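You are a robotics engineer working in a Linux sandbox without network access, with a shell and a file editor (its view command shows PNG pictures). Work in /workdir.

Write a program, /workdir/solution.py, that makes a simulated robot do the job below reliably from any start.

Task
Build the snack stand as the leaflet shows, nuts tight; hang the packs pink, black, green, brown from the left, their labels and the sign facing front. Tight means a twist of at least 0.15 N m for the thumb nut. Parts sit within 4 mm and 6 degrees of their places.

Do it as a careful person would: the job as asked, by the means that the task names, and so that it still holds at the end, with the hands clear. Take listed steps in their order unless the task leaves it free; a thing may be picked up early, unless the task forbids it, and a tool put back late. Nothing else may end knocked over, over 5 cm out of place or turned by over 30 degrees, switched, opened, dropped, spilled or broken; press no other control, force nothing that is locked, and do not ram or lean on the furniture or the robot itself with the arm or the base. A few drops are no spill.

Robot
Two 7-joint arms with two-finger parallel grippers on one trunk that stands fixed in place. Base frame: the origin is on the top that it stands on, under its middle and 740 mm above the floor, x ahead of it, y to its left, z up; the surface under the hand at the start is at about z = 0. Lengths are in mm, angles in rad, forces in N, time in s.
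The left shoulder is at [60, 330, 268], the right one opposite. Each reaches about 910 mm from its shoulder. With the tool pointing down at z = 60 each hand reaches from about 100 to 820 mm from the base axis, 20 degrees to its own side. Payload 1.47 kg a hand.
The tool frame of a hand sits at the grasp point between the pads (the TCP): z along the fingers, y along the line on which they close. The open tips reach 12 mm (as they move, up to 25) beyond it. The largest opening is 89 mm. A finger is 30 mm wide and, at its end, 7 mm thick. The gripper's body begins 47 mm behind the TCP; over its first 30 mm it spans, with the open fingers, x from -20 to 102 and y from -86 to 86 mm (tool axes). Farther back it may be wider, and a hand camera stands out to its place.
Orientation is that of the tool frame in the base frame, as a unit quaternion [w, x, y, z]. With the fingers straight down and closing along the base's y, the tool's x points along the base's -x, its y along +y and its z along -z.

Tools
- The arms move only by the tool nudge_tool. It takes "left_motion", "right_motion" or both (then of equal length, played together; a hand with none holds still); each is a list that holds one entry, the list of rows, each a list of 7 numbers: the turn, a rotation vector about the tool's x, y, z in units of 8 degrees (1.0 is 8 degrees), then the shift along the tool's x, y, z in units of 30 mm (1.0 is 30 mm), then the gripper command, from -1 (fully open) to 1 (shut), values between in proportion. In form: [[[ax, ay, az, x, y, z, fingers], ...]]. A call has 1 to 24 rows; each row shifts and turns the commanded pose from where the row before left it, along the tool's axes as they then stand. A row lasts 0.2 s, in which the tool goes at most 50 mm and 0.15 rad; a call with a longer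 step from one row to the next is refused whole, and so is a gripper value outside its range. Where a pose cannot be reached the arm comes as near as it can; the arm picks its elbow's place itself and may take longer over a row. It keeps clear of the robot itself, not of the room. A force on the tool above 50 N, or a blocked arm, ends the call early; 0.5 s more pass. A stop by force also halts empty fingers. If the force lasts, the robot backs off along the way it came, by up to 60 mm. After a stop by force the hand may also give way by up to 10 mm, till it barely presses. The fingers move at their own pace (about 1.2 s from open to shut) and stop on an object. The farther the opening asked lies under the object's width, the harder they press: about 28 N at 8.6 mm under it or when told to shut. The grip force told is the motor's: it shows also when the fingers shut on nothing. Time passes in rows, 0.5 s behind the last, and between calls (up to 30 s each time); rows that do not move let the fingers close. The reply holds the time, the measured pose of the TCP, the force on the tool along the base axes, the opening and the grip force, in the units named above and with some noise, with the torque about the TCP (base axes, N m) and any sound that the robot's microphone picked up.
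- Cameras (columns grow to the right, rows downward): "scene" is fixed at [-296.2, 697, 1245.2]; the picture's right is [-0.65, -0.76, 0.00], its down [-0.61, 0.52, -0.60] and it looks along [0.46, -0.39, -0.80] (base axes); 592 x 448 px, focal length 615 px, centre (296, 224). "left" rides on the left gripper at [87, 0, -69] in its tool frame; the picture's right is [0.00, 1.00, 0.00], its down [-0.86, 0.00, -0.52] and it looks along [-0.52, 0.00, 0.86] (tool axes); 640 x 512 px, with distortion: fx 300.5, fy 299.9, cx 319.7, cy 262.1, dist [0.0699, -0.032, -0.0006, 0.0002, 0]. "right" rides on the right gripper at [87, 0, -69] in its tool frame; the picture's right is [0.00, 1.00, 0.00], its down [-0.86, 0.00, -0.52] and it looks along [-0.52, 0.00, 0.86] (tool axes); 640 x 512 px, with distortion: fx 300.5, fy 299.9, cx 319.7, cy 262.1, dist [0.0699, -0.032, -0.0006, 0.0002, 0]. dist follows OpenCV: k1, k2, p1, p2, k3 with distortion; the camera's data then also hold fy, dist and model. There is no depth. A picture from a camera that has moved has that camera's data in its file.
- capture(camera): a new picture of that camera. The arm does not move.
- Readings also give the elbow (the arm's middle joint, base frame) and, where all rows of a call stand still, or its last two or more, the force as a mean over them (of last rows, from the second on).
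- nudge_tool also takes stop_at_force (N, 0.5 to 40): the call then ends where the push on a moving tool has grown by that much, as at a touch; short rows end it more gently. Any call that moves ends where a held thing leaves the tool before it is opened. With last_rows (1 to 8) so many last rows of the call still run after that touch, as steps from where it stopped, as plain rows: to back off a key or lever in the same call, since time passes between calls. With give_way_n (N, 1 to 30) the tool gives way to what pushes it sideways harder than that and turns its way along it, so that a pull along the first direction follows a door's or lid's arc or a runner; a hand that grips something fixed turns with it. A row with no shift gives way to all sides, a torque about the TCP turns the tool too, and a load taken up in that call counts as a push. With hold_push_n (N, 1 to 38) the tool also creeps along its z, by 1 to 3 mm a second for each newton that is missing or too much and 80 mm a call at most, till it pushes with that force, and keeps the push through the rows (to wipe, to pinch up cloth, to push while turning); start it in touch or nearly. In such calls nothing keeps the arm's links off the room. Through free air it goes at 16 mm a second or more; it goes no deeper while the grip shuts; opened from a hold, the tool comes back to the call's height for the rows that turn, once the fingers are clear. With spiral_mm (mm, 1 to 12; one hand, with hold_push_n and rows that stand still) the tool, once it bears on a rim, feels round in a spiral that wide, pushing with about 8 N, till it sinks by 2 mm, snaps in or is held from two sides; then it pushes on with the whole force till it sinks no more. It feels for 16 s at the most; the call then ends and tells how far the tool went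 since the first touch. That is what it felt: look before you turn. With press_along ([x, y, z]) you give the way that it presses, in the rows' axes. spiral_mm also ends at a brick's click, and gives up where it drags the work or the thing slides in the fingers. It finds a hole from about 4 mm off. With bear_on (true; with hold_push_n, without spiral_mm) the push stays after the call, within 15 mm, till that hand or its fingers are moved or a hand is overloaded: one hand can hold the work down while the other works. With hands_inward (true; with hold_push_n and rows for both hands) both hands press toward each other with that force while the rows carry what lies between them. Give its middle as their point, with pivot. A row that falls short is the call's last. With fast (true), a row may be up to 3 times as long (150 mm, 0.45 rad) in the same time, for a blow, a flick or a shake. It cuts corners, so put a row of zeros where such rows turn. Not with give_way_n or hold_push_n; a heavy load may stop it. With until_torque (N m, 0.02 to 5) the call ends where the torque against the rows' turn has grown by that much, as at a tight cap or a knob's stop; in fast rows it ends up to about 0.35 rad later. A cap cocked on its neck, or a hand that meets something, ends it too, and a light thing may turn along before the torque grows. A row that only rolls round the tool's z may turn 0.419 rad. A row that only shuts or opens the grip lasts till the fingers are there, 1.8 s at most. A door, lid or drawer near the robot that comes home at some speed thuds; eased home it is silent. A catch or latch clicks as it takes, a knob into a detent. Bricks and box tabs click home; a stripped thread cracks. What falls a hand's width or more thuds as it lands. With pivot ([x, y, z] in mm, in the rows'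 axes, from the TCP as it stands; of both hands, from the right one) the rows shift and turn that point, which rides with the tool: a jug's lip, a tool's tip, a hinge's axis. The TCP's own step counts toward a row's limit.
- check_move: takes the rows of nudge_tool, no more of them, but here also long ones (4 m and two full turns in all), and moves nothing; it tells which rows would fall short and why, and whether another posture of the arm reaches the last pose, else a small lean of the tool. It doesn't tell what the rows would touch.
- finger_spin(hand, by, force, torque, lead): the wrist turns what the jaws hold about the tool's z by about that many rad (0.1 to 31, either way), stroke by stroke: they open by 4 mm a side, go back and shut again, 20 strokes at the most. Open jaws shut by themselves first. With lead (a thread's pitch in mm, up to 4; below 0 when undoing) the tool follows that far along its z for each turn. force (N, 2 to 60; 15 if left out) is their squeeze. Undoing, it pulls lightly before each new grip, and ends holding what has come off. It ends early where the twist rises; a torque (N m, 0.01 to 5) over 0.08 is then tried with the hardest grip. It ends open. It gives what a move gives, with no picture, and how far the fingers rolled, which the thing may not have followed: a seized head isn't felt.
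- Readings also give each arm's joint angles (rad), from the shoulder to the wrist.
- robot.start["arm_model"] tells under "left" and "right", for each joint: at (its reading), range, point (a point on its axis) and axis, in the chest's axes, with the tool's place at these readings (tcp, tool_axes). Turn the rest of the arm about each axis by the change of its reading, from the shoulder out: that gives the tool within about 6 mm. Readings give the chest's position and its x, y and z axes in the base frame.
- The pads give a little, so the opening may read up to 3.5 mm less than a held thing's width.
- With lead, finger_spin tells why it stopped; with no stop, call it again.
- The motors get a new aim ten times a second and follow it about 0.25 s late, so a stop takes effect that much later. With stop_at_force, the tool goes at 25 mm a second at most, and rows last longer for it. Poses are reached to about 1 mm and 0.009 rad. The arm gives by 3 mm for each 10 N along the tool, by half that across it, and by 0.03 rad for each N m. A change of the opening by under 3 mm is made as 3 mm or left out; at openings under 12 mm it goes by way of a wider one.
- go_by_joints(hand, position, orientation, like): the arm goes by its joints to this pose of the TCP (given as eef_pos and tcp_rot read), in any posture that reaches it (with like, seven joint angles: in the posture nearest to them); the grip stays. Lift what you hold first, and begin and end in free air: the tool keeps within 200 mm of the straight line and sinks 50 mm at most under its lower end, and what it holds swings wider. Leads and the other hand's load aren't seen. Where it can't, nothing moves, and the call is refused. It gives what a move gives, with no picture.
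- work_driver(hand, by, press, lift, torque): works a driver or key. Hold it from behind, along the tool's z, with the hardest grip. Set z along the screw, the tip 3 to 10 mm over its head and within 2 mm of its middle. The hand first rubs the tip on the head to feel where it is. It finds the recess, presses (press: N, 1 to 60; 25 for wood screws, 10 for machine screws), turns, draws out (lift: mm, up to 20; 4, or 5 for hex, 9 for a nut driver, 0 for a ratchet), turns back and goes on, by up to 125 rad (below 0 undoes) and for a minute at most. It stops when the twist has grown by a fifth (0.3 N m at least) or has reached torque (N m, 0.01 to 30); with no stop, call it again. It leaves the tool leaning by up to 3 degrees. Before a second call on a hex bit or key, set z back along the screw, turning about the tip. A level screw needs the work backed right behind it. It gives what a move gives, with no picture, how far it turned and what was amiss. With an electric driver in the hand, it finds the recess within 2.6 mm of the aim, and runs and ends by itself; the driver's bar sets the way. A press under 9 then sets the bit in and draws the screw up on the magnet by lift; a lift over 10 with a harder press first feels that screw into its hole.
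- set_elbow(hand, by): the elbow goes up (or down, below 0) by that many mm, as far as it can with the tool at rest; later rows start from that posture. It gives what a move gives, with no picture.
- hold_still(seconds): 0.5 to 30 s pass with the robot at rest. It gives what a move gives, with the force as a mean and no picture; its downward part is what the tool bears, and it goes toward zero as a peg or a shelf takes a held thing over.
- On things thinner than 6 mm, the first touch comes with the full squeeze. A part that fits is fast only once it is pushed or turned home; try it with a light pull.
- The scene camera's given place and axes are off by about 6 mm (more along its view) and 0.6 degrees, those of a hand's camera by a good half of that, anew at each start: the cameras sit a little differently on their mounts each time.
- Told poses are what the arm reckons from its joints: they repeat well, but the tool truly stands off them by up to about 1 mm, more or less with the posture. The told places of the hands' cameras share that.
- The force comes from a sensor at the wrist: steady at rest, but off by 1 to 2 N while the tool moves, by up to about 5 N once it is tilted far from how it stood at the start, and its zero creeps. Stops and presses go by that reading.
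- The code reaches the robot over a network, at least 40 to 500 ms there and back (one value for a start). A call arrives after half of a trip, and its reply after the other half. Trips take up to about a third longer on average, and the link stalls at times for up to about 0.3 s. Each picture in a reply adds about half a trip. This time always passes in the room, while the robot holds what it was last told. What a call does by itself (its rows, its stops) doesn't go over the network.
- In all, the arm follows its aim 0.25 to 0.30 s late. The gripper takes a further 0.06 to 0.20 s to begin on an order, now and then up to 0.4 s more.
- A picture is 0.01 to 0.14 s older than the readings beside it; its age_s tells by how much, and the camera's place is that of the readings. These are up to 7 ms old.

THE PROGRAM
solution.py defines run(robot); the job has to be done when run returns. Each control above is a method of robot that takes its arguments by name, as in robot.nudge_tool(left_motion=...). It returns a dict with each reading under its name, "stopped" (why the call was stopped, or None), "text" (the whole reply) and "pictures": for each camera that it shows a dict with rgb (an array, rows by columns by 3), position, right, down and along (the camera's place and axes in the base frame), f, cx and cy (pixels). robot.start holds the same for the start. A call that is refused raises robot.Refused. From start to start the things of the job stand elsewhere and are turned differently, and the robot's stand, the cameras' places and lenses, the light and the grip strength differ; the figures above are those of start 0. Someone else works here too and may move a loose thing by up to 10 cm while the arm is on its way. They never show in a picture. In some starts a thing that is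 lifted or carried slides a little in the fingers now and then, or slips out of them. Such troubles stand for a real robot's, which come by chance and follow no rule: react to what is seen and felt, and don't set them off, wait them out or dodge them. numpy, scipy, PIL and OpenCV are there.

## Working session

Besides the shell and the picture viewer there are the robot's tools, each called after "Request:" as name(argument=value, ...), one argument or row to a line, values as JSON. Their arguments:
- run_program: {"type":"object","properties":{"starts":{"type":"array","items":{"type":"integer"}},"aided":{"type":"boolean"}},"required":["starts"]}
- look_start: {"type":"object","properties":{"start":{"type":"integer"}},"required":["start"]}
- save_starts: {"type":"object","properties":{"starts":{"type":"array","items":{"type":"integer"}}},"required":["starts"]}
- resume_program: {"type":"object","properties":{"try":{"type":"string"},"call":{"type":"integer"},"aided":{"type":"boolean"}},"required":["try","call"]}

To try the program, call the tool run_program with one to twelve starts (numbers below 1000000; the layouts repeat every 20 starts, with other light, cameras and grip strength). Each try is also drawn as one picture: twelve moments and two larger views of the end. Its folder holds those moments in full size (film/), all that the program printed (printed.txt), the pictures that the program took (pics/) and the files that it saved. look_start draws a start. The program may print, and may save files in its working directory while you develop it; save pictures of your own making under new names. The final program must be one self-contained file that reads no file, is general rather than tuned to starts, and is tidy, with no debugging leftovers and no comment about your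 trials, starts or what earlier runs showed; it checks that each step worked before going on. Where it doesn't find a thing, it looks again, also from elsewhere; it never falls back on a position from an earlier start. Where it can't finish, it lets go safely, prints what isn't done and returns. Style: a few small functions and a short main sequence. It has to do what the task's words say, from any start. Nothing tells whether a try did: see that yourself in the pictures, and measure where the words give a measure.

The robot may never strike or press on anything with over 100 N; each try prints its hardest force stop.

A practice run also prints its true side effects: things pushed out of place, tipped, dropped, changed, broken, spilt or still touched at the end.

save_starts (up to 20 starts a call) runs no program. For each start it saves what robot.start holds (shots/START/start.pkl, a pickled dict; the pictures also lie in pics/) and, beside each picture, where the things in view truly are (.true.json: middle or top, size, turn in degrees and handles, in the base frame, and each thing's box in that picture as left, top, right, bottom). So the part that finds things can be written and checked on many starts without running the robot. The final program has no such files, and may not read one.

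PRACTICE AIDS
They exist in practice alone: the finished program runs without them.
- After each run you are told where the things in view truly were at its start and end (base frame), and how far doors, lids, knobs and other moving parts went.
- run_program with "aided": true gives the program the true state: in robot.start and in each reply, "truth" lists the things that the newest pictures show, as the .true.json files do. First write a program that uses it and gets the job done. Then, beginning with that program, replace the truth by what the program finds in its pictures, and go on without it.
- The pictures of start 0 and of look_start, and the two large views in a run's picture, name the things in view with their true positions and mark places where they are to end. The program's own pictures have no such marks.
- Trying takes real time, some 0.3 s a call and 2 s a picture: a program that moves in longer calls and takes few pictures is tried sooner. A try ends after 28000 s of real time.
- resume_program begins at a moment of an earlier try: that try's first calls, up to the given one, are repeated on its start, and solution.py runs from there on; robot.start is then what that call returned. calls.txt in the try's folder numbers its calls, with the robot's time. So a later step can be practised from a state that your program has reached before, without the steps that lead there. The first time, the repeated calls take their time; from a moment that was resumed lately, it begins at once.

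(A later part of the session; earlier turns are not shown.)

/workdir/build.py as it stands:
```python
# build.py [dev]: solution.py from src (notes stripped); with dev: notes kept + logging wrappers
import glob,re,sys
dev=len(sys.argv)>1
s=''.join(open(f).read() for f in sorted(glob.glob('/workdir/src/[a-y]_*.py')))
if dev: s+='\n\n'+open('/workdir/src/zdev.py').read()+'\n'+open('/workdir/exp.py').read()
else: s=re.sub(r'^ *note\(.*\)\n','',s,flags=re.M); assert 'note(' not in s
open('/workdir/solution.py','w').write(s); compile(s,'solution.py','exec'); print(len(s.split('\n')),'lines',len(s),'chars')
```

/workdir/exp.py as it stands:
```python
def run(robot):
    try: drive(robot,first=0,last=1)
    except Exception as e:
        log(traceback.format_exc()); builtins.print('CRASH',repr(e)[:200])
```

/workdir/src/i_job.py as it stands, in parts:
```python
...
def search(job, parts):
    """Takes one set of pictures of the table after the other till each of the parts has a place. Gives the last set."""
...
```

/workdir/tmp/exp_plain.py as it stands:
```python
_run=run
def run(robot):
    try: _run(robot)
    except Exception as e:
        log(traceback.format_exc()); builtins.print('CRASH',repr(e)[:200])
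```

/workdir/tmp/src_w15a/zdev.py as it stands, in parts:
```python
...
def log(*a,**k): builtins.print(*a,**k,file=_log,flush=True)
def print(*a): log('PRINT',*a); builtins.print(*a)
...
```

View /workdir/tmp/a.png

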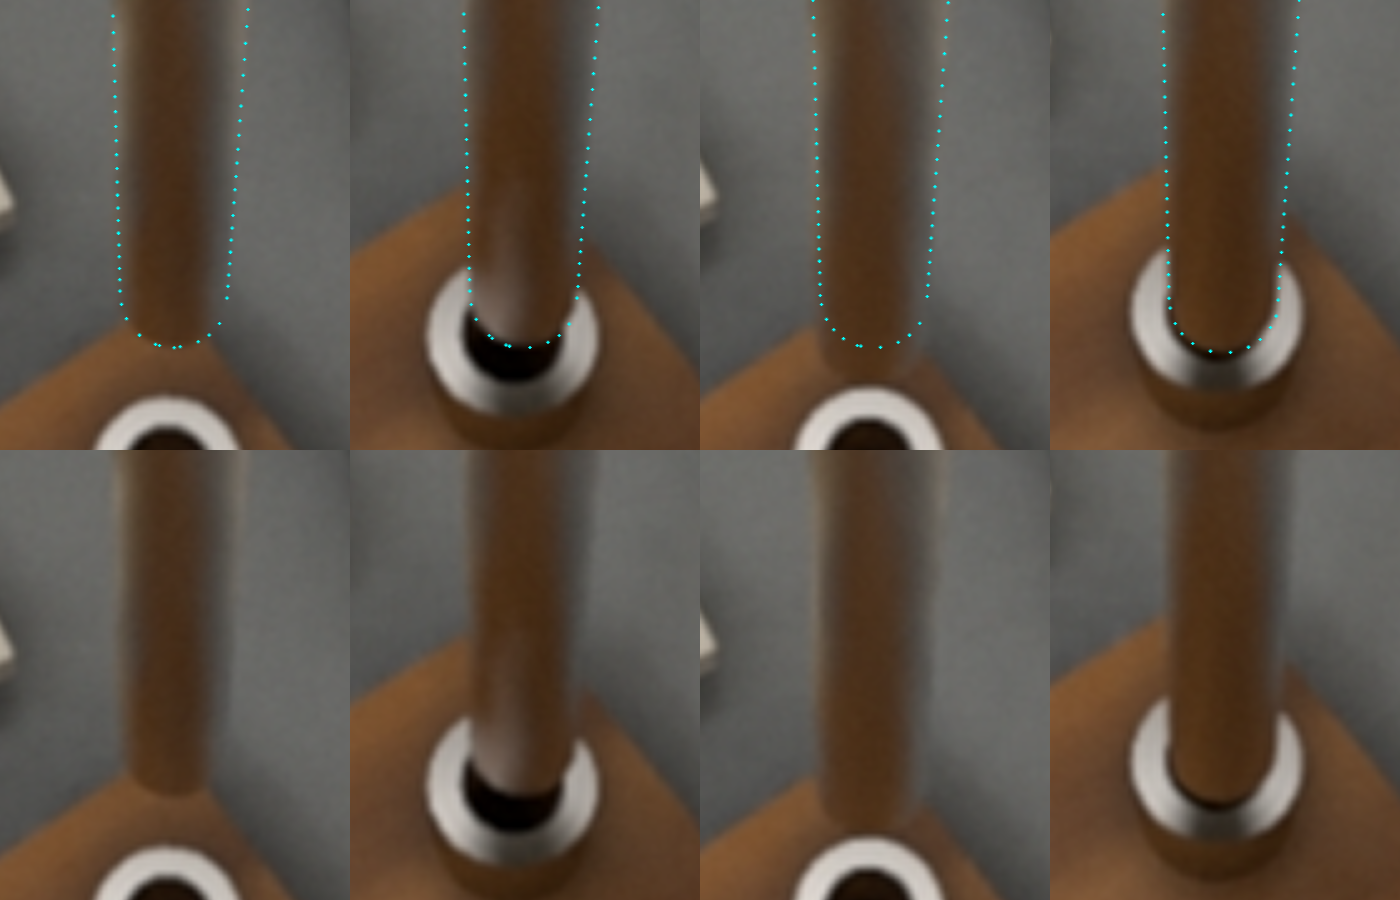

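```bash
cd /workdir && cp tmp/exp_plain.py exp.py && cat > tmp/w7.py <<'E'
import glob,re
n=0
for f in sorted(glob.glob('/workdir/runs/0[3-5][0-9]_start*/log.txt')):
    r=f.split('/')[-2]
    if r[:3] not in('036','037','038','041','053','054'): continue
    n+=1
    L=open(f).read().split('\n')
    for k,l in enumerate(L):
        if l.startswith('PRINT') and 'slipped' in l:
            j=k-1
            while not L[j].startswith('  #'): j-=1
            i=j
            while not re.search(r'nudge1 .* w[\d.]+/[12]\d',L[i]) or 'w0.0' in L[i]: i-=1
            t=lambda s:float(re.search(r' t([\d.]+)',s).group(1))
            print(r,l[6:28],'| dt %.0f |'%(t(L[j])-t(L[i])),L[j][2:60],(re.search(r'row \d+',L[j]) or [''])[0])
print(n)
E
python tmp/w7.py
```

```text
036_start209 post: it slipped from  | dt 2 | #59 l nudge9 t156.3 p[434.1 274.1 215.5] y-5.8 z[0. 0.] w5 row 6
036_start214 green pack: it slipped | dt 2 | #555 r nudge17 t1481.9 p[ 361.4 -458.3  204.4] y75.9 z[-0. row 6
037_start203 pink pack: it slipped  | dt 2 | #378 r nudge17 t1047.1 p[ 347.  -395.1  204.5] y102.5 z[0. row 6
037_start225 black pack: it slipped | dt 2 | #477 r nudge17 t1177.9 p[ 214.3 -377.9  205.4] y-84.7 z[0. row 6
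037_start234 hook: it slipped from  | dt 3 | #365 l nudge2 t986.0 p[347.5 243.6 114.5] y-89.4 z[-0.003  
038_start224 green pack: it slipped | dt 2 | #465 r nudge17 t1154.3 p[ 438.6 -410.5  199.1] y90.4 z[0.0 row 5
038_start227 hook: it slipped from  | dt 10 | #265 l nudge12 t715.5 p[300.4  18.  421.7] y-3.8 z[-0.01   
038_start227 pink pack: it slipped  | dt 2 | #406 r nudge17 t1050.3 p[ 331.4 -375.7  206. ] y85.2 z[0.0 row 6
038_start233 thumb nut: it slipped  | dt 8 | #114 l nudge12 t257.7 p[216.2 320.8 192.4] y-153.4 z[-0.35 
038_start245 thumb nut: it slipped  | dt 9 | #140 l nudge12 t300.2 p[365.9 310.5 373.3] y169.8 z[-0.052 
041_start260 brown pack: it slipped | dt 1 | #526 r nudge17 t1312.9 p[ 263.  -305.2  194.4] y94.8 z[-0. row 5
041_start260 brown pack: it slipped | dt 2 | #561 r nudge17 t1387.1 p[ 261.3 -301.7  212.6] y94.9 z[ 0. row 7
041_start265 brown pack: it slipped | dt 2 | #496 r nudge17 t1284.6 p[ 271.5 -318.2  207.4] y94.9 z[-0. row 6
041_start278 hook: it slipped from  | dt 9 | #304 l nudge12 t901.7 p[299.1 110.9 278.5] y-90.9 z[0.001  
053_start281 post: it slipped from  | dt 2 | #60 l nudge9 t157.6 p[422.1 258.2 241.2] y3.6 z[0.002 0.   row 9
053_start286 post: it slipped from  | dt 2 | #38 l nudge9 t93.7 p[430.3 334.9 214.3] y-10.3 z[ 0.004 -0 row 6
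054_start281 post: it slipped from  | dt 2 | #38 l nudge12 t109.6 p[418.5 321.6 224.1] y3.3 z[0.004 0.0 row 7
64
```

```bash
cd /workdir && python build.py && cp solution.py tmp/solution_w15_clean1.py && rm -rf tmp/src_w15b && cp -r src tmp/src_w15b && cat > tmp/lint.py <<'E'
import ast,re,collections
s=open('/workdir/solution.py').read(); t=ast.parse(s)
names=collections.Counter(re.findall(r'[A-Za-z_]\w*',s))
for n in ast.walk(t):
    if isinstance(n,(ast.FunctionDef,ast.ClassDef)):
        if names[n.name]<2 and n.name!='run': print('unused def',n.name)
        if isinstance(n,ast.FunctionDef):
            L=n.end_lineno-n.lineno+1
            if L>27: print('long',n.name,L)
            st={x.id for x in ast.walk(n) if isinstance(x,ast.Name) and isinstance(x.ctx,ast.Store)}|{a.arg for a in n.args.args}
            ld={x.id for x in ast.walk(n) if isinstance(x,ast.Name) and isinstance(x.ctx,ast.Load)}
            if st-ld-{'_','self'}: print('unused in',n.name,st-ld-{'_','self'})
for n in t.body:
    if isinstance(n,ast.Assign):
        for x in ast.walk(n.targets[0]):
            if isinstance(x,ast.Name) and names[x.id]<2: print('unused const',x.id)
print('max line',max(map(len,s.split('\n'))),'| open(',s.count('open('),'| truth',s.count('truth'),'| prints',s.count('print('))
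E
python tmp/lint.py
```

```text
1762 lines 90698 chars
long calibrate 41
long fit 28
long bridge 28
long run_down 30
long set_pack 28
max line 125 | open( 0 | truth 0 | prints 2
```

Request:
run_program(
  starts=[291,292,293,294,295,296,297,299,300,301,302,318],
)

```text
start 291: the program ran to its end; ended at 1255 s after 515 calls; force stops 0; side effects: none; picture: runs/055_start291/film.png
truly, at the start (base frame, mm): stand base middle [221.0, -70.0, 18.0], turned -91.0 degrees; post middle [411.0, 298.0, 101.0], turned -86.0 degrees; post middle [415.0, 235.0, 101.0], turned -86.0 degrees; notched rail middle [354.0, -80.0, 29.0], turned -89.0 degrees; stand sign middle [412.0, -80.0, 50.0], turned -89.0 degrees; hook middle [251.0, 263.0, 20.0], turned 167.0 degrees; pink wafer hang pack middle [333.0, -395.0, 77.0], turned -98.0 degrees; hook middle [284.0, 186.0, 16.0], turned -101.0 degrees; spiral biscuit hang pack middle [210.0, -377.0, 77.0], turned -98.0 degrees; hook middle [323.0, 293.0, 26.0], turned -86.0 degrees; green wafer hang pack middle [395.0, -403.0, 77.0], turned -98.0 degrees; hook middle [397.0, 363.0, 30.0], turned 2.0 degrees; chocolate wafer hang pack middle [272.0, -386.0, 77.0], turned -98.0 degrees; thumb nut middle [184.0, 283.0, 10.0], turned -86.0 degrees; thumb nut middle [188.0, 219.0, 10.0], turned -86.0 degrees; rail rest middle [376.0, -80.0, 13.0], turned -89.0 degrees
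truly, at the end (base frame, mm): stand base middle [221.0, -70.0, 18.0], turned -91.0 degrees; post middle [246.0, 120.0, 103.0], turned -170.0 degrees; post middle [240.0, -260.0, 103.0], turned 177.0 degrees; notched rail middle [250.0, -71.0, 193.0], turned -91.0 degrees; stand sign middle [266.0, -71.0, 231.0], turned -91.0 degrees; hook middle [223.0, 58.0, 195.0], turned -91.0 degrees; pink wafer hang pack middle [221.0, 58.0, 123.0], turned -90.0 degrees; hook middle [222.0, -28.0, 195.0], turned -91.0 degrees; spiral biscuit hang pack middle [220.0, -27.0, 123.0], turned -90.0 degrees; hook middle [221.0, -113.0, 195.0], turned -91.0 degrees; green wafer hang pack middle [219.0, -113.0, 123.0], turned -90.0 degrees; hook middle [219.0, -200.0, 195.0], turned -91.0 degrees; chocolate wafer hang pack middle [219.0, -200.0, 123.0], turned -91.0 degrees; thumb nut middle [246.0, 120.0, 192.0], turned -165.0 degrees; thumb nut middle [240.0, -260.0, 192.0], turned 139.0 degrees

start 292: the program ran to its end; ended at 1620 s after 561 calls; force stops 0; side effects: none; picture: runs/055_start292/film.png
truly, at the start (base frame, mm): stand base middle [305.0, -8.0, 18.0], turned -90.0 degrees; post middle [479.0, 346.0, 101.0], turned -92.0 degrees; post middle [476.0, 282.0, 101.0], turned -92.0 degrees; notched rail middle [433.0, -6.0, 29.0], turned -92.0 degrees; stand sign middle [491.0, -8.0, 50.0], turned -92.0 degrees; hook middle [316.0, 352.0, 27.0], turned -92.0 degrees; pink wafer hang pack middle [351.0, -328.0, 77.0], turned -95.0 degrees; hook middle [314.0, 288.0, 27.0], turned -92.0 degrees; spiral biscuit hang pack middle [227.0, -317.0, 77.0], turned -95.0 degrees; hook middle [391.0, 349.0, 26.0], turned -92.0 degrees; green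 wafer hang pack middle [413.0, -334.0, 77.0], turned -95.0 degrees; hook middle [389.0, 285.0, 26.0], turned -92.0 degrees; chocolate wafer hang pack middle [290.0, -322.0, 77.0], turned -95.0 degrees; thumb nut middle [251.0, 354.0, 10.0], turned -92.0 degrees; thumb nut middle [249.0, 290.0, 10.0], turned -92.0 degrees; leaflet middle [634.0, 233.0, 133.0], turned -91.0 degrees
truly, at the end (base frame, mm): stand base middle [306.0, -8.0, 18.0], turned -90.0 degrees; post middle [327.0, 181.0, 103.0], turned -163.0 degrees; post middle [328.0, -198.0, 103.0], turned -166.0 degrees; notched rail middle [334.0, -9.0, 193.0], turned -90.0 degrees; stand sign middle [491.0, -8.0, 50.0], turned -92.0 degrees; hook middle [305.0, 34.0, 196.0], turned -90.0 degrees; pink wafer hang pack middle [351.0, -328.0, 77.0], turned -95.0 degrees; hook middle [305.0, 121.0, 196.0], turned -90.0 degrees; spiral biscuit hang pack middle [227.0, -317.0, 77.0], turned -95.0 degrees; hook middle [405.0, -8.0, 11.0], turned -117.0 degrees; green wafer hang pack middle [413.0, -334.0, 77.0], turned -95.0 degrees; hook middle [306.0, -52.0, 196.0], turned -90.0 degrees; chocolate wafer hang pack middle [290.0, -322.0, 77.0], turned -95.0 degrees; thumb nut middle [327.0, 181.0, 192.0], turned -66.0 degrees; thumb nut middle [328.0, -198.0, 192.0], turned 118.0 degrees
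thumb nut: stopped (left hand): the held thing left the tool; the commanded pose is now the measured one
thumb nut: it slipped from the left hand
hook: stopped (left hand): the held thing left the tool; the commanded pose is now the measured one
hook: it slipped from the left hand
hook: there is no room to grasp a hook
hook: there is no room to grasp a hook
hook: there is no room to grasp a hook
hook: there is no room to grasp a hook
Stopped: the hook could not be fitted. Not done: set_hook (hook), set_pack (pink pack), set_pack (black pack), set_pack (green pack), set_pack (brown pack), set_sign (sign)

start 293: the program ran to its end; ended at 1406 s after 576 calls; force stops 0; side effects: none; picture: runs/055_start293/film.png
truly, at the start (base frame, mm): stand base middle [239.0, 5.0, 18.0], turned -93.0 degrees; post middle [413.0, 357.0, 101.0], turned -90.0 degrees; post middle [413.0, 293.0, 101.0], turned -90.0 degrees; notched rail middle [388.0, -13.0, 29.0], turned -90.0 degrees; stand sign middle [445.0, -13.0, 50.0], turned -90.0 degrees; hook middle [250.0, 357.0, 27.0], turned -90.0 degrees; pink wafer hang pack middle [337.0, -339.0, 77.0], turned -91.0 degrees; hook middle [346.0, 239.0, 9.0], turned -17.0 degrees; spiral biscuit hang pack middle [213.0, -337.0, 77.0], turned -91.0 degrees; hook middle [346.0, 390.0, 20.0], turned -120.0 degrees; green wafer hang pack middle [399.0, -340.0, 77.0], turned -91.0 degrees; hook middle [325.0, 293.0, 26.0], turned -90.0 degrees; chocolate wafer hang pack middle [276.0, -338.0, 77.0], turned -91.0 degrees; thumb nut middle [159.0, 365.0, 9.0], turned -31.0 degrees; thumb nut middle [188.0, 273.0, 10.0], turned 56.0 degrees; rail rest middle [409.0, -13.0, 13.0], turned -90.0 degrees
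truly, at the end (base frame, mm): stand base middle [240.0, 5.0, 18.0], turned -93.0 degrees; post middle [272.0, 193.0, 103.0], turned 180.0 degrees; post middle [250.0, -186.0, 103.0], turned 170.0 degrees; notched rail middle [267.0, 3.0, 193.0], turned -93.0 degrees; stand sign middle [283.0, 1.0, 231.0], turned -93.0 degrees; hook middle [231.0, -124.0, 195.0], turned -93.0 degrees; pink wafer hang pack middle [244.0, 134.0, 123.0], turned -93.0 degrees; hook middle [241.0, 47.0, 195.0], turned -93.0 degrees; spiral biscuit hang pack middle [239.0, 47.0, 123.0], turned -93.0 degrees; hook middle [236.0, -38.0, 195.0], turned -93.0 degrees; green wafer hang pack middle [234.0, -38.0, 123.0], turned -93.0 degrees; hook middle [247.0, 133.0, 195.0], turned -93.0 degrees; chocolate wafer hang pack middle [230.0, -124.0, 123.0], turned -93.0 degrees; thumb nut middle [272.0, 193.0, 192.0], turned -23.0 degrees; thumb nut middle [250.0, -186.0, 192.0], turned -25.0 degrees
hook: the hook was missed

start 294: the program ran to its end; ended at 1520 s after 594 calls; force stops 0; side effects: none; picture: runs/055_start294/film.png
truly, at the start (base frame, mm): stand base middle [249.0, -86.0, 18.0], turned 93.0 degrees; post middle [413.0, 307.0, 101.0], turned -90.0 degrees; post middle [413.0, 243.0, 101.0], turned -90.0 degrees; notched rail middle [374.0, -31.0, 29.0], turned -92.0 degrees; stand sign middle [431.0, -33.0, 50.0], turned -92.0 degrees; hook middle [241.0, 336.0, 20.0], turned 128.0 degrees; pink wafer hang pack middle [308.0, -419.0, 77.0], turned -104.0 degrees; hook middle [269.0, 201.0, 16.0], turned -91.0 degrees; spiral biscuit hang pack middle [188.0, -388.0, 77.0], turned -104.0 degrees; hook middle [312.0, 367.0, 9.0], turned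 -165.0 degrees; green wafer hang pack middle [368.0, -435.0, 77.0], turned -104.0 degrees; hook middle [325.0, 243.0, 26.0], turned -90.0 degrees; chocolate wafer hang pack middle [249.0, -404.0, 77.0], turned -104.0 degrees; thumb nut middle [185.0, 307.0, 10.0], turned -90.0 degrees; thumb nut middle [185.0, 243.0, 10.0], turned -90.0 degrees; rail rest middle [396.0, -32.0, 13.0], turned -92.0 degrees
truly, at the end (base frame, mm): stand base middle [249.0, -86.0, 18.0], turned 93.0 degrees; post middle [238.0, -277.0, 103.0], turned 154.0 degrees; post middle [217.0, 102.0, 103.0], turned 171.0 degrees; notched rail middle [222.0, -87.0, 193.0], turned 93.0 degrees; stand sign middle [205.0, -89.0, 231.0], turned 93.0 degrees; hook middle [248.0, -43.0, 195.0], turned 93.0 degrees; pink wafer hang pack middle [259.0, -214.0, 123.0], turned 93.0 degrees; hook middle [252.0, -129.0, 195.0], turned 93.0 degrees; spiral biscuit hang pack middle [256.0, -128.0, 123.0], turned 93.0 degrees; hook middle [244.0, 43.0, 195.0], turned 93.0 degrees; green wafer hang pack middle [250.0, -42.0, 123.0], turned 92.0 degrees; hook middle [257.0, -214.0, 195.0], turned 93.0 degrees; chocolate wafer hang pack middle [245.0, 43.0, 123.0], turned 93.0 degrees; thumb nut middle [238.0, -277.0, 192.0], turned -121.0 degrees; thumb nut middle [217.0, 102.0, 192.0], turned -83.0 degrees
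pink pack: it slipped from the right hand

start 295: the program ran to its end; ended at 1369 s after 537 calls; force stops 0; side effects: none; picture: runs/055_start295/film.png
truly, at the start (base frame, mm): stand base middle [249.0, -17.0, 18.0], turned -91.0 degrees; post middle [412.0, 357.0, 101.0], turned -90.0 degrees; post middle [412.0, 293.0, 101.0], turned -90.0 degrees; notched rail middle [379.0, 9.0, 29.0], turned -91.0 degrees; stand sign middle [436.0, 8.0, 50.0], turned -91.0 degrees; hook middle [249.0, 357.0, 27.0], turned -90.0 degrees; pink wafer hang pack middle [334.0, -331.0, 77.0], turned -84.0 degrees; hook middle [355.0, 251.0, 16.0], turned 111.0 degrees; spiral biscuit hang pack middle [211.0, -343.0, 77.0], turned -84.0 degrees; hook middle [425.0, 415.0, 9.0], turned 157.0 degrees; green wafer hang pack middle [396.0, -324.0, 77.0], turned -84.0 degrees; hook middle [318.0, 351.0, 20.0], turned -179.0 degrees; chocolate wafer hang pack middle [273.0, -337.0, 77.0], turned -84.0 degrees; thumb nut middle [198.0, 397.0, 9.0], turned -14.0 degrees; thumb nut middle [220.0, 282.0, 10.0], turned 139.0 degrees; pouch tray middle [304.0, -334.0, 9.0], turned -84.0 degrees
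truly, at the end (base frame, mm): stand base middle [249.0, -17.0, 18.0], turned -91.0 degrees; post middle [274.0, 172.0, 103.0], turned -179.0 degrees; post middle [269.0, -207.0, 103.0], turned 161.0 degrees; notched rail middle [278.0, -18.0, 193.0], turned -91.0 degrees; stand sign middle [294.0, -18.0, 231.0], turned -91.0 degrees; hook middle [250.0, 24.0, 195.0], turned -91.0 degrees; pink wafer hang pack middle [249.0, 111.0, 123.0], turned -91.0 degrees; hook middle [249.0, -61.0, 195.0], turned -91.0 degrees; spiral biscuit hang pack middle [248.0, 25.0, 123.0], turned -91.0 degrees; hook middle [247.0, -147.0, 195.0], turned -91.0 degrees; green wafer hang pack middle [247.0, -61.0, 123.0], turned -90.0 degrees; hook middle [251.0, 111.0, 195.0], turned -91.0 degrees; chocolate wafer hang pack middle [247.0, -146.0, 123.0], turned -91.0 degrees; thumb nut middle [273.0, 172.0, 192.0], turned 33.0 degrees; thumb nut middle [268.0, -207.0, 192.0], turned 74.0 degrees

start 296: the program ran to its end; ended at 1399 s after 557 calls; force stops 0; side effects: none; picture: runs/055_start296/film.png
truly, at the start (base frame, mm): stand base middle [299.0, -104.0, 18.0], turned -91.0 degrees; post middle [474.0, 234.0, 101.0], turned -90.0 degrees; post middle [474.0, 170.0, 101.0], turned -90.0 degrees; notched rail middle [435.0, -88.0, 29.0], turned -89.0 degrees; stand sign middle [493.0, -88.0, 50.0], turned -89.0 degrees; hook middle [290.0, 240.0, 20.0], turned -134.0 degrees; pink wafer hang pack middle [384.0, -441.0, 77.0], turned -83.0 degrees; hook middle [311.0, 170.0, 27.0], turned -90.0 degrees; spiral biscuit hang pack middle [261.0, -455.0, 77.0], turned -83.0 degrees; hook middle [386.0, 234.0, 26.0], turned -90.0 degrees; green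 wafer hang pack middle [446.0, -434.0, 77.0], turned -83.0 degrees; hook middle [386.0, 170.0, 26.0], turned -90.0 degrees; chocolate wafer hang pack middle [323.0, -448.0, 77.0], turned -83.0 degrees; thumb nut middle [217.0, 228.0, 8.0], turned -44.0 degrees; thumb nut middle [246.0, 169.0, 10.0], turned -90.0 degrees; rail rest middle [457.0, -88.0, 13.0], turned -89.0 degrees
truly, at the end (base frame, mm): stand base middle [299.0, -104.0, 18.0], turned -91.0 degrees; post middle [324.0, 85.0, 103.0], turned 178.0 degrees; post middle [318.0, -294.0, 103.0], turned -135.0 degrees; notched rail middle [326.0, -105.0, 193.0], turned -91.0 degrees; stand sign middle [343.0, -107.0, 231.0], turned -91.0 degrees; hook middle [295.0, -233.0, 195.0], turned -91.0 degrees; pink wafer hang pack middle [296.0, 24.0, 123.0], turned -90.0 degrees; hook middle [298.0, -62.0, 195.0], turned -91.0 degrees; spiral biscuit hang pack middle [295.0, -62.0, 123.0], turned -90.0 degrees; hook middle [300.0, 24.0, 195.0], turned -91.0 degrees; green wafer hang pack middle [293.0, -148.0, 123.0], turned -90.0 degrees; hook middle [297.0, -148.0, 195.0], turned -91.0 degrees; chocolate wafer hang pack middle [293.0, -233.0, 123.0], turned -91.0 degrees; thumb nut middle [318.0, -294.0, 192.0], turned -39.0 degrees; thumb nut middle [323.0, 85.0, 192.0], turned 152.0 degrees

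start 297: the program ran to its end; ended at 1407 s after 534 calls; force stops 0; side effects: none; picture: runs/055_start297/film.png
truly, at the start (base frame, mm): stand base middle [274.0, -76.0, 18.0], turned -93.0 degrees; post middle [465.0, 300.0, 101.0], turned -91.0 degrees; post middle [464.0, 236.0, 101.0], turned -91.0 degrees; notched rail middle [401.0, -92.0, 29.0], turned 86.0 degrees; stand sign middle [488.0, -58.0, 50.0], turned -91.0 degrees; hook middle [407.0, 215.0, 23.0], turned 178.0 degrees; pink wafer hang pack middle [364.0, -394.0, 77.0], turned -97.0 degrees; hook middle [301.0, 239.0, 27.0], turned -91.0 degrees; spiral biscuit hang pack middle [241.0, -380.0, 77.0], turned -97.0 degrees; hook middle [377.0, 302.0, 26.0], turned -91.0 degrees; green wafer hang pack middle [426.0, -402.0, 77.0], turned -97.0 degrees; hook middle [484.0, 341.0, 16.0], turned 86.0 degrees; chocolate wafer hang pack middle [303.0, -387.0, 77.0], turned -97.0 degrees; thumb nut middle [209.0, 293.0, 8.0], turned 19.0 degrees; rail rest middle [452.0, -57.0, 13.0], turned -91.0 degrees; pouch tray middle [333.0, -391.0, 9.0], turned -97.0 degrees
truly, at the end (base frame, mm): stand base middle [274.0, -76.0, 18.0], turned -93.0 degrees; post middle [307.0, 112.0, 103.0], turned -157.0 degrees; post middle [284.0, -267.0, 103.0], turned 175.0 degrees; notched rail middle [302.0, -78.0, 193.0], turned -94.0 degrees; stand sign middle [318.0, -79.0, 231.0], turned -94.0 degrees; hook middle [265.0, -205.0, 195.0], turned -94.0 degrees; pink wafer hang pack middle [278.0, 54.0, 123.0], turned -93.0 degrees; hook middle [270.0, -119.0, 195.0], turned -94.0 degrees; spiral biscuit hang pack middle [273.0, -32.0, 123.0], turned -93.0 degrees; hook middle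 [282.0, 53.0, 195.0], turned -94.0 degrees; green wafer hang pack middle [267.0, -118.0, 123.0], turned -93.0 degrees; hook middle [276.0, -33.0, 195.0], turned -94.0 degrees; chocolate wafer hang pack middle [263.0, -205.0, 123.0], turned -95.0 degrees; thumb nut middle [307.0, 112.0, 192.0], turned 81.0 degrees; thumb nut middle [284.0, -267.0, 192.0], turned -9.0 degrees

start 299: the program ran to its end; ended at 1519 s after 623 calls; force stops 0; side effects: none; picture: runs/055_start299/film.png
truly, at the start (base frame, mm): stand base middle [271.0, 58.0, 18.0], turned -91.0 degrees; post middle [465.0, 389.0, 101.0], turned -90.0 degrees; post middle [465.0, 325.0, 101.0], turned -90.0 degrees; notched rail middle [432.0, 44.0, 29.0], turned -90.0 degrees; stand sign middle [489.0, 44.0, 50.0], turned -90.0 degrees; hook middle [291.0, 391.0, 20.0], turned -49.0 degrees; pink wafer hang pack middle [359.0, -289.0, 77.0], turned -82.0 degrees; hook middle [303.0, 324.0, 27.0], turned -90.0 degrees; spiral biscuit hang pack middle [236.0, -305.0, 77.0], turned -82.0 degrees; hook middle [410.0, 415.0, 20.0], turned -115.0 degrees; green wafer hang pack middle [420.0, -281.0, 77.0], turned -82.0 degrees; hook middle [378.0, 324.0, 26.0], turned -90.0 degrees; chocolate wafer hang pack middle [298.0, -297.0, 77.0], turned -82.0 degrees; thumb nut middle [223.0, 419.0, 10.0], turned 134.0 degrees; thumb nut middle [238.0, 324.0, 10.0], turned -90.0 degrees; pouch tray middle [328.0, -293.0, 9.0], turned -82.0 degrees
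truly, at the end (base frame, mm): stand base middle [271.0, 58.0, 18.0], turned -91.0 degrees; post middle [297.0, 247.0, 103.0], turned -164.0 degrees; post middle [289.0, -132.0, 103.0], turned -157.0 degrees; notched rail middle [299.0, 57.0, 193.0], turned -91.0 degrees; stand sign middle [315.0, 56.0, 231.0], turned -91.0 degrees; hook middle [267.0, -72.0, 195.0], turned -91.0 degrees; pink wafer hang pack middle [269.0, 186.0, 122.0], turned -91.0 degrees; hook middle [273.0, 186.0, 195.0], turned -91.0 degrees; spiral biscuit hang pack middle [268.0, 100.0, 123.0], turned -91.0 degrees; hook middle [269.0, 14.0, 195.0], turned -91.0 degrees; green wafer hang pack middle [266.0, 14.0, 123.0], turned -91.0 degrees; hook middle [271.0, 100.0, 195.0], turned -91.0 degrees; chocolate wafer hang pack middle [265.0, -72.0, 123.0], turned -91.0 degrees; thumb nut middle [296.0, 247.0, 192.0], turned -118.0 degrees; thumb nut middle [288.0, -132.0, 192.0], turned 105.0 degrees
hook: stopped (left hand): the held thing left the tool; the commanded pose is now the measured one
hook: it slipped from the left hand
pink pack: it slipped from the right hand

start 300: the program ran to its end; ended at 1481 s after 554 calls; force stops 0; side effects: none; picture: runs/055_start300/film.png
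truly, at the start (base frame, mm): stand base middle [226.0, -6.0, 18.0], turned -98.0 degrees; post middle [417.0, 370.0, 101.0], turned -93.0 degrees; post middle [414.0, 306.0, 101.0], turned -93.0 degrees; notched rail middle [393.0, -31.0, 29.0], turned -95.0 degrees; stand sign middle [450.0, -36.0, 50.0], turned -95.0 degrees; hook middle [255.0, 378.0, 27.0], turned -93.0 degrees; pink wafer hang pack middle [325.0, -324.0, 77.0], turned -85.0 degrees; hook middle [340.0, 254.0, 30.0], turned -175.0 degrees; spiral biscuit hang pack middle [201.0, -335.0, 77.0], turned -85.0 degrees; hook middle [324.0, 371.0, 20.0], turned -159.0 degrees; green wafer hang pack middle [387.0, -319.0, 77.0], turned -85.0 degrees; hook middle [379.0, 285.0, 20.0], turned 2.0 degrees; chocolate wafer hang pack middle [264.0, -329.0, 77.0], turned -85.0 degrees; thumb nut middle [157.0, 397.0, 6.0], turned 179.0 degrees; thumb nut middle [230.0, 251.0, 6.0], turned -19.0 degrees; pouch tray middle [294.0, -327.0, 9.0], turned -85.0 degrees
truly, at the end (base frame, mm): stand base middle [226.0, -6.0, 18.0], turned -98.0 degrees; post middle [276.0, 178.0, 103.0], turned 176.0 degrees; post middle [220.0, -197.0, 103.0], turned 159.0 degrees; notched rail middle [254.0, -11.0, 193.0], turned -99.0 degrees; stand sign middle [270.0, -14.0, 231.0], turned -99.0 degrees; hook middle [245.0, 121.0, 195.0], turned -99.0 degrees; pink wafer hang pack middle [242.0, 121.0, 123.0], turned -98.0 degrees; hook middle [206.0, -133.0, 195.0], turned -99.0 degrees; spiral biscuit hang pack middle [228.0, 36.0, 123.0], turned -98.0 degrees; hook middle [232.0, 36.0, 195.0], turned -99.0 degrees; green wafer hang pack middle [216.0, -49.0, 123.0], turned -99.0 degrees; hook middle [219.0, -49.0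, 195.0], turned -99.0 degrees; chocolate wafer hang pack middle [204.0, -133.0, 123.0], turned -99.0 degrees; thumb nut middle [220.0, -197.0, 192.0], turned 143.0 degrees; thumb nut middle [276.0, 178.0, 192.0], turned -22.0 degrees

start 301: the program ran to its end; ended at 1317 s after 535 calls; force stops 0; side effects: none; picture: runs/055_start301/film.png
truly, at the start (base frame, mm): stand base middle [234.0, -68.0, 18.0], turned -88.0 degrees; post middle [418.0, 322.0, 101.0], turned -86.0 degrees; post middle [422.0, 258.0, 101.0], turned -86.0 degrees; notched rail middle [356.0, -54.0, 29.0], turned 92.0 degrees; stand sign middle [431.0, -30.0, 50.0], turned -86.0 degrees; hook middle [256.0, 312.0, 27.0], turned -86.0 degrees; pink wafer hang pack middle [306.0, -396.0, 77.0], turned -100.0 degrees; hook middle [260.0, 248.0, 27.0], turned -86.0 degrees; spiral biscuit hang pack middle [184.0, -375.0, 77.0], turned -100.0 degrees; hook middle [366.0, 369.0, 30.0], turned 12.0 degrees; green wafer hang pack middle [367.0, -406.0, 77.0], turned -100.0 degrees; hook middle [394.0, 174.0, 16.0], turned 9.0 degrees; chocolate wafer hang pack middle [245.0, -386.0, 77.0], turned -100.0 degrees; thumb nut middle [191.0, 308.0, 10.0], turned -86.0 degrees; thumb nut middle [195.0, 244.0, 10.0], turned -86.0 degrees; rail rest middle [395.0, -32.0, 13.0], turned -86.0 degrees
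truly, at the end (base frame, mm): stand base middle [234.0, -68.0, 18.0], turned -88.0 degrees; post middle [250.0, 122.0, 103.0], turned -149.0 degrees; post middle [261.0, -258.0, 103.0], turned -178.0 degrees; notched rail middle [262.0, -69.0, 193.0], turned -88.0 degrees; stand sign middle [279.0, -69.0, 231.0], turned -88.0 degrees; hook middle [230.0, 60.0, 195.0], turned -88.0 degrees; pink wafer hang pack middle [228.0, 60.0, 123.0], turned -88.0 degrees; hook middle [233.0, -27.0, 195.0], turned -88.0 degrees; spiral biscuit hang pack middle [230.0, -27.0, 123.0], turned -88.0 degrees; hook middle [235.0, -112.0, 195.0], turned -88.0 degrees; green wafer hang pack middle [232.0, -112.0, 123.0], turned -88.0 degrees; hook middle [237.0, -199.0, 195.0], turned -88.0 degrees; chocolate wafer hang pack middle [236.0, -199.0, 123.0], turned -88.0 degrees; thumb nut middle [250.0, 122.0, 192.0], turned 179.0 degrees; thumb nut middle [261.0, -258.0, 192.0], turned -71.0 degrees

start 302: the program ran to its end; ended at 1402 s after 564 calls; force stops 0; side effects: none; picture: runs/055_start302/film.png
truly, at the start (base frame, mm): stand base middle [281.0, -133.0, 18.0], turned -88.0 degrees; post middle [463.0, 207.0, 101.0], turned -90.0 degrees; post middle [463.0, 143.0, 101.0], turned -90.0 degrees; notched rail middle [414.0, -183.0, 29.0], turned -95.0 degrees; stand sign middle [472.0, -188.0, 50.0], turned -95.0 degrees; hook middle [415.0, 250.0, 16.0], turned -86.0 degrees; pink wafer hang pack middle [350.0, -496.0, 77.0], turned -88.0 degrees; hook middle [300.0, 143.0, 26.0], turned -90.0 degrees; spiral biscuit hang pack middle [226.0, -500.0, 77.0], turned -88.0 degrees; hook middle [375.0, 142.0, 26.0], turned -89.0 degrees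; green wafer hang pack middle [412.0, -494.0, 77.0], turned -88.0 degrees; hook middle [502.0, 127.0, 16.0], turned 158.0 degrees; chocolate wafer hang pack middle [288.0, -498.0, 77.0], turned -88.0 degrees; thumb nut middle [294.0, 180.0, 10.0], turned -90.0 degrees; thumb nut middle [235.0, 143.0, 10.0], turned -90.0 degrees; rail rest middle [436.0, -185.0, 13.0], turned -95.0 degrees
truly, at the end (base frame, mm): stand base middle [281.0, -133.0, 18.0], turned -88.0 degrees; post middle [296.0, 57.0, 103.0], turned 170.0 degrees; post middle [309.0, -323.0, 103.0], turned -122.0 degrees; notched rail middle [309.0, -134.0, 193.0], turned -88.0 degrees; stand sign middle [326.0, -133.0, 231.0], turned -88.0 degrees; hook middle [285.0, -263.0, 195.0], turned -88.0 degrees; pink wafer hang pack middle [274.0, -6.0, 123.0], turned -88.0 degrees; hook middle [276.0, -6.0, 195.0], turned -88.0 degrees; spiral biscuit hang pack middle [276.0, -92.0, 123.0], turned -86.0 degrees; hook middle [279.0, -92.0, 195.0], turned -88.0 degrees; green wafer hang pack middle [280.0, -178.0, 123.0], turned -87.0 degrees; hook middle [282.0, -178.0, 195.0], turned -88.0 degrees; chocolate wafer hang pack middle [284.0, -264.0, 123.0], turned -88.0 degrees; thumb nut middle [309.0, -323.0, 192.0], turned 59.0 degrees; thumb nut middle [296.0, 57.0, 192.0], turned 21.0 degrees
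brown pack: it slipped from the right hand

start 318: the program ran to its end; ended at 1348 s after 499 calls; force stops 0; side effects: none; picture: runs/055_start318/film.png
truly, at the start (base frame, mm): stand base middle [234.0, -127.0, 18.0], turned -85.0 degrees; post middle [418.0, 245.0, 101.0], turned -92.0 degrees; post middle [416.0, 182.0, 101.0], turned -92.0 degrees; notched rail middle [369.0, -112.0, 29.0], turned -92.0 degrees; stand sign middle [426.0, -114.0, 50.0], turned -92.0 degrees; hook middle [205.0, 251.0, 20.0], turned -158.0 degrees; pink wafer hang pack middle [308.0, -467.0, 77.0], turned -105.0 degrees; hook middle [253.0, 188.0, 27.0], turned -92.0 degrees; spiral biscuit hang pack middle [188.0, -436.0, 77.0], turned -105.0 degrees; hook middle [330.0, 249.0, 26.0], turned -92.0 degrees; green wafer hang pack middle [368.0, -483.0, 77.0], turned -105.0 degrees; hook middle [328.0, 185.0, 26.0], turned -92.0 degrees; chocolate wafer hang pack middle [249.0, -452.0, 77.0], turned -105.0 degrees; thumb nut middle [374.0, 290.0, 8.0], turned 25.0 degrees; thumb nut middle [188.0, 191.0, 10.0], turned -92.0 degrees; leaflet middle [579.0, 159.0, 133.0], turned -86.0 degrees
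truly, at the end (base frame, mm): stand base middle [234.0, -127.0, 18.0], turned -85.0 degrees; post middle [237.0, 63.0, 103.0], turned 150.0 degrees; post middle [272.0, -315.0, 103.0], turned 157.0 degrees; notched rail middle [259.0, -126.0, 193.0], turned -85.0 degrees; stand sign middle [275.0, -125.0, 231.0], turned -85.0 degrees; hook middle [219.0, 1.0, 195.0], turned -85.0 degrees; pink wafer hang pack middle [216.0, 0.0, 122.0], turned -85.0 degrees; hook middle [227.0, -86.0, 195.0], turned -85.0 degrees; spiral biscuit hang pack middle [222.0, -86.0, 122.0], turned -85.0 degrees; hook middle [234.0, -172.0, 195.0], turned -85.0 degrees; green wafer hang pack middle [230.0, -172.0, 122.0], turned -85.0 degrees; hook middle [242.0, -257.0, 195.0], turned -85.0 degrees; chocolate wafer hang pack middle [239.0, -257.0, 122.0], turned -84.0 degrees; thumb nut middle [235.0, 63.0, 192.0], turned -67.0 degrees; thumb nut middle [271.0, -315.0, 192.0], turned -27.0 degrees
```

```bash
cd /workdir && cmp solution.py tmp/solution_w15_clean1.py && echo same && ls && ls -d */055* 055* 2>/dev/null
```

```text
same
ba.py
build.py
devlib.py
dims.py
dry.py
dryall
exp.py
expbase.py
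fingerfit.py
lg
pics
py
runs
shots
solution.py
src
start0
tmp
tri.py
v.py
runs/055_start291
runs/055_start292
runs/055_start293
runs/055_start294
runs/055_start295
runs/055_start296
runs/055_start297
runs/055_start299
runs/055_start300
runs/055_start301
runs/055_start302
runs/055_start318
```

```bash
cd /workdir && ls runs/055_start292 runs/055_start292/film runs/055_start318; cat runs/055_start292/printed.txt; tail -30 runs/055_start292/calls.txt; ls runs/055_start292/pics | tail -30
```

```text
runs/055_start292:
calls.txt
film
film.png
pics
printed.txt
solution.py

runs/055_start292/film:
00_0s.png
01_37s.png
02_105s.png
03_161s.png
04_240s.png
05_337s.png
06_562s.png
07_799s.png
08_1048s.png
09_1229s.png
10_1443s.png
11_1620s.png

runs/055_start318:
calls.txt
film
film.png
pics
printed.txt
solution.py
thumb nut: stopped (left hand): the held thing left the tool; the commanded pose is now the measured one
thumb nut: it slipped from the left hand
hook: stopped (left hand): the held thing left the tool; the commanded pose is now the measured one
hook: it slipped from the left hand
hook: there is no room to grasp a hook
hook: there is no room to grasp a hook
hook: there is no room to grasp a hook
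hook: there is no room to grasp a hook
Stopped: the hook could not be fitted. Not done: set_hook (hook), set_pack (pink pack), set_pack (black pack), set_pack (green pack), set_pack (brown pack), set_sign (sign)
532 1536.2 s capture
533 1541.3 s go_by_joints
534 1542.2 s nudge_tool
535 1544.5 s go_by_joints
536 1544.8 s capture
537 1547.0 s go_by_joints
538 1547.3 s capture
539 1554.0 s go_by_joints
540 1554.3 s capture
541 1559.0 s go_by_joints
542 1577.6 s go_by_joints
543 1579.4 s go_by_joints
544 1581.2 s go_by_joints
545 1581.4 s capture
546 1585.6 s go_by_joints
547 1585.8 s capture
548 1591.6 s go_by_joints
549 1594.5 s go_by_joints
550 1597.4 s go_by_joints
551 1597.6 s capture
552 1599.2 s go_by_joints
553 1603.5 s go_by_joints
554 1604.8 s go_by_joints
555 1605.1 s capture
556 1609.5 s nudge_tool
557 1613.5 s nudge_tool
558 1615.4 s go_by_joints
559 1617.1 s go_by_joints
560 1618.1 s go_by_joints
561 1619.7 s go_by_joints
558_right.json
558_right.png
563_right.json
563_right.png
565_right.json
565_right.png
570_left.json
570_left.png
574_left.json
574_left.png
584_left.json
584_left.png
586_left.json
586_left.png
588_left.json
588_left.png
592_right.json
592_right.png
594_right.json
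594_right.png
596_right.json
596_right.png
601_right.json
601_right.png
603_right.json
603_right.png
607_left.json
607_left.png
612_left.json
612_left.png
```

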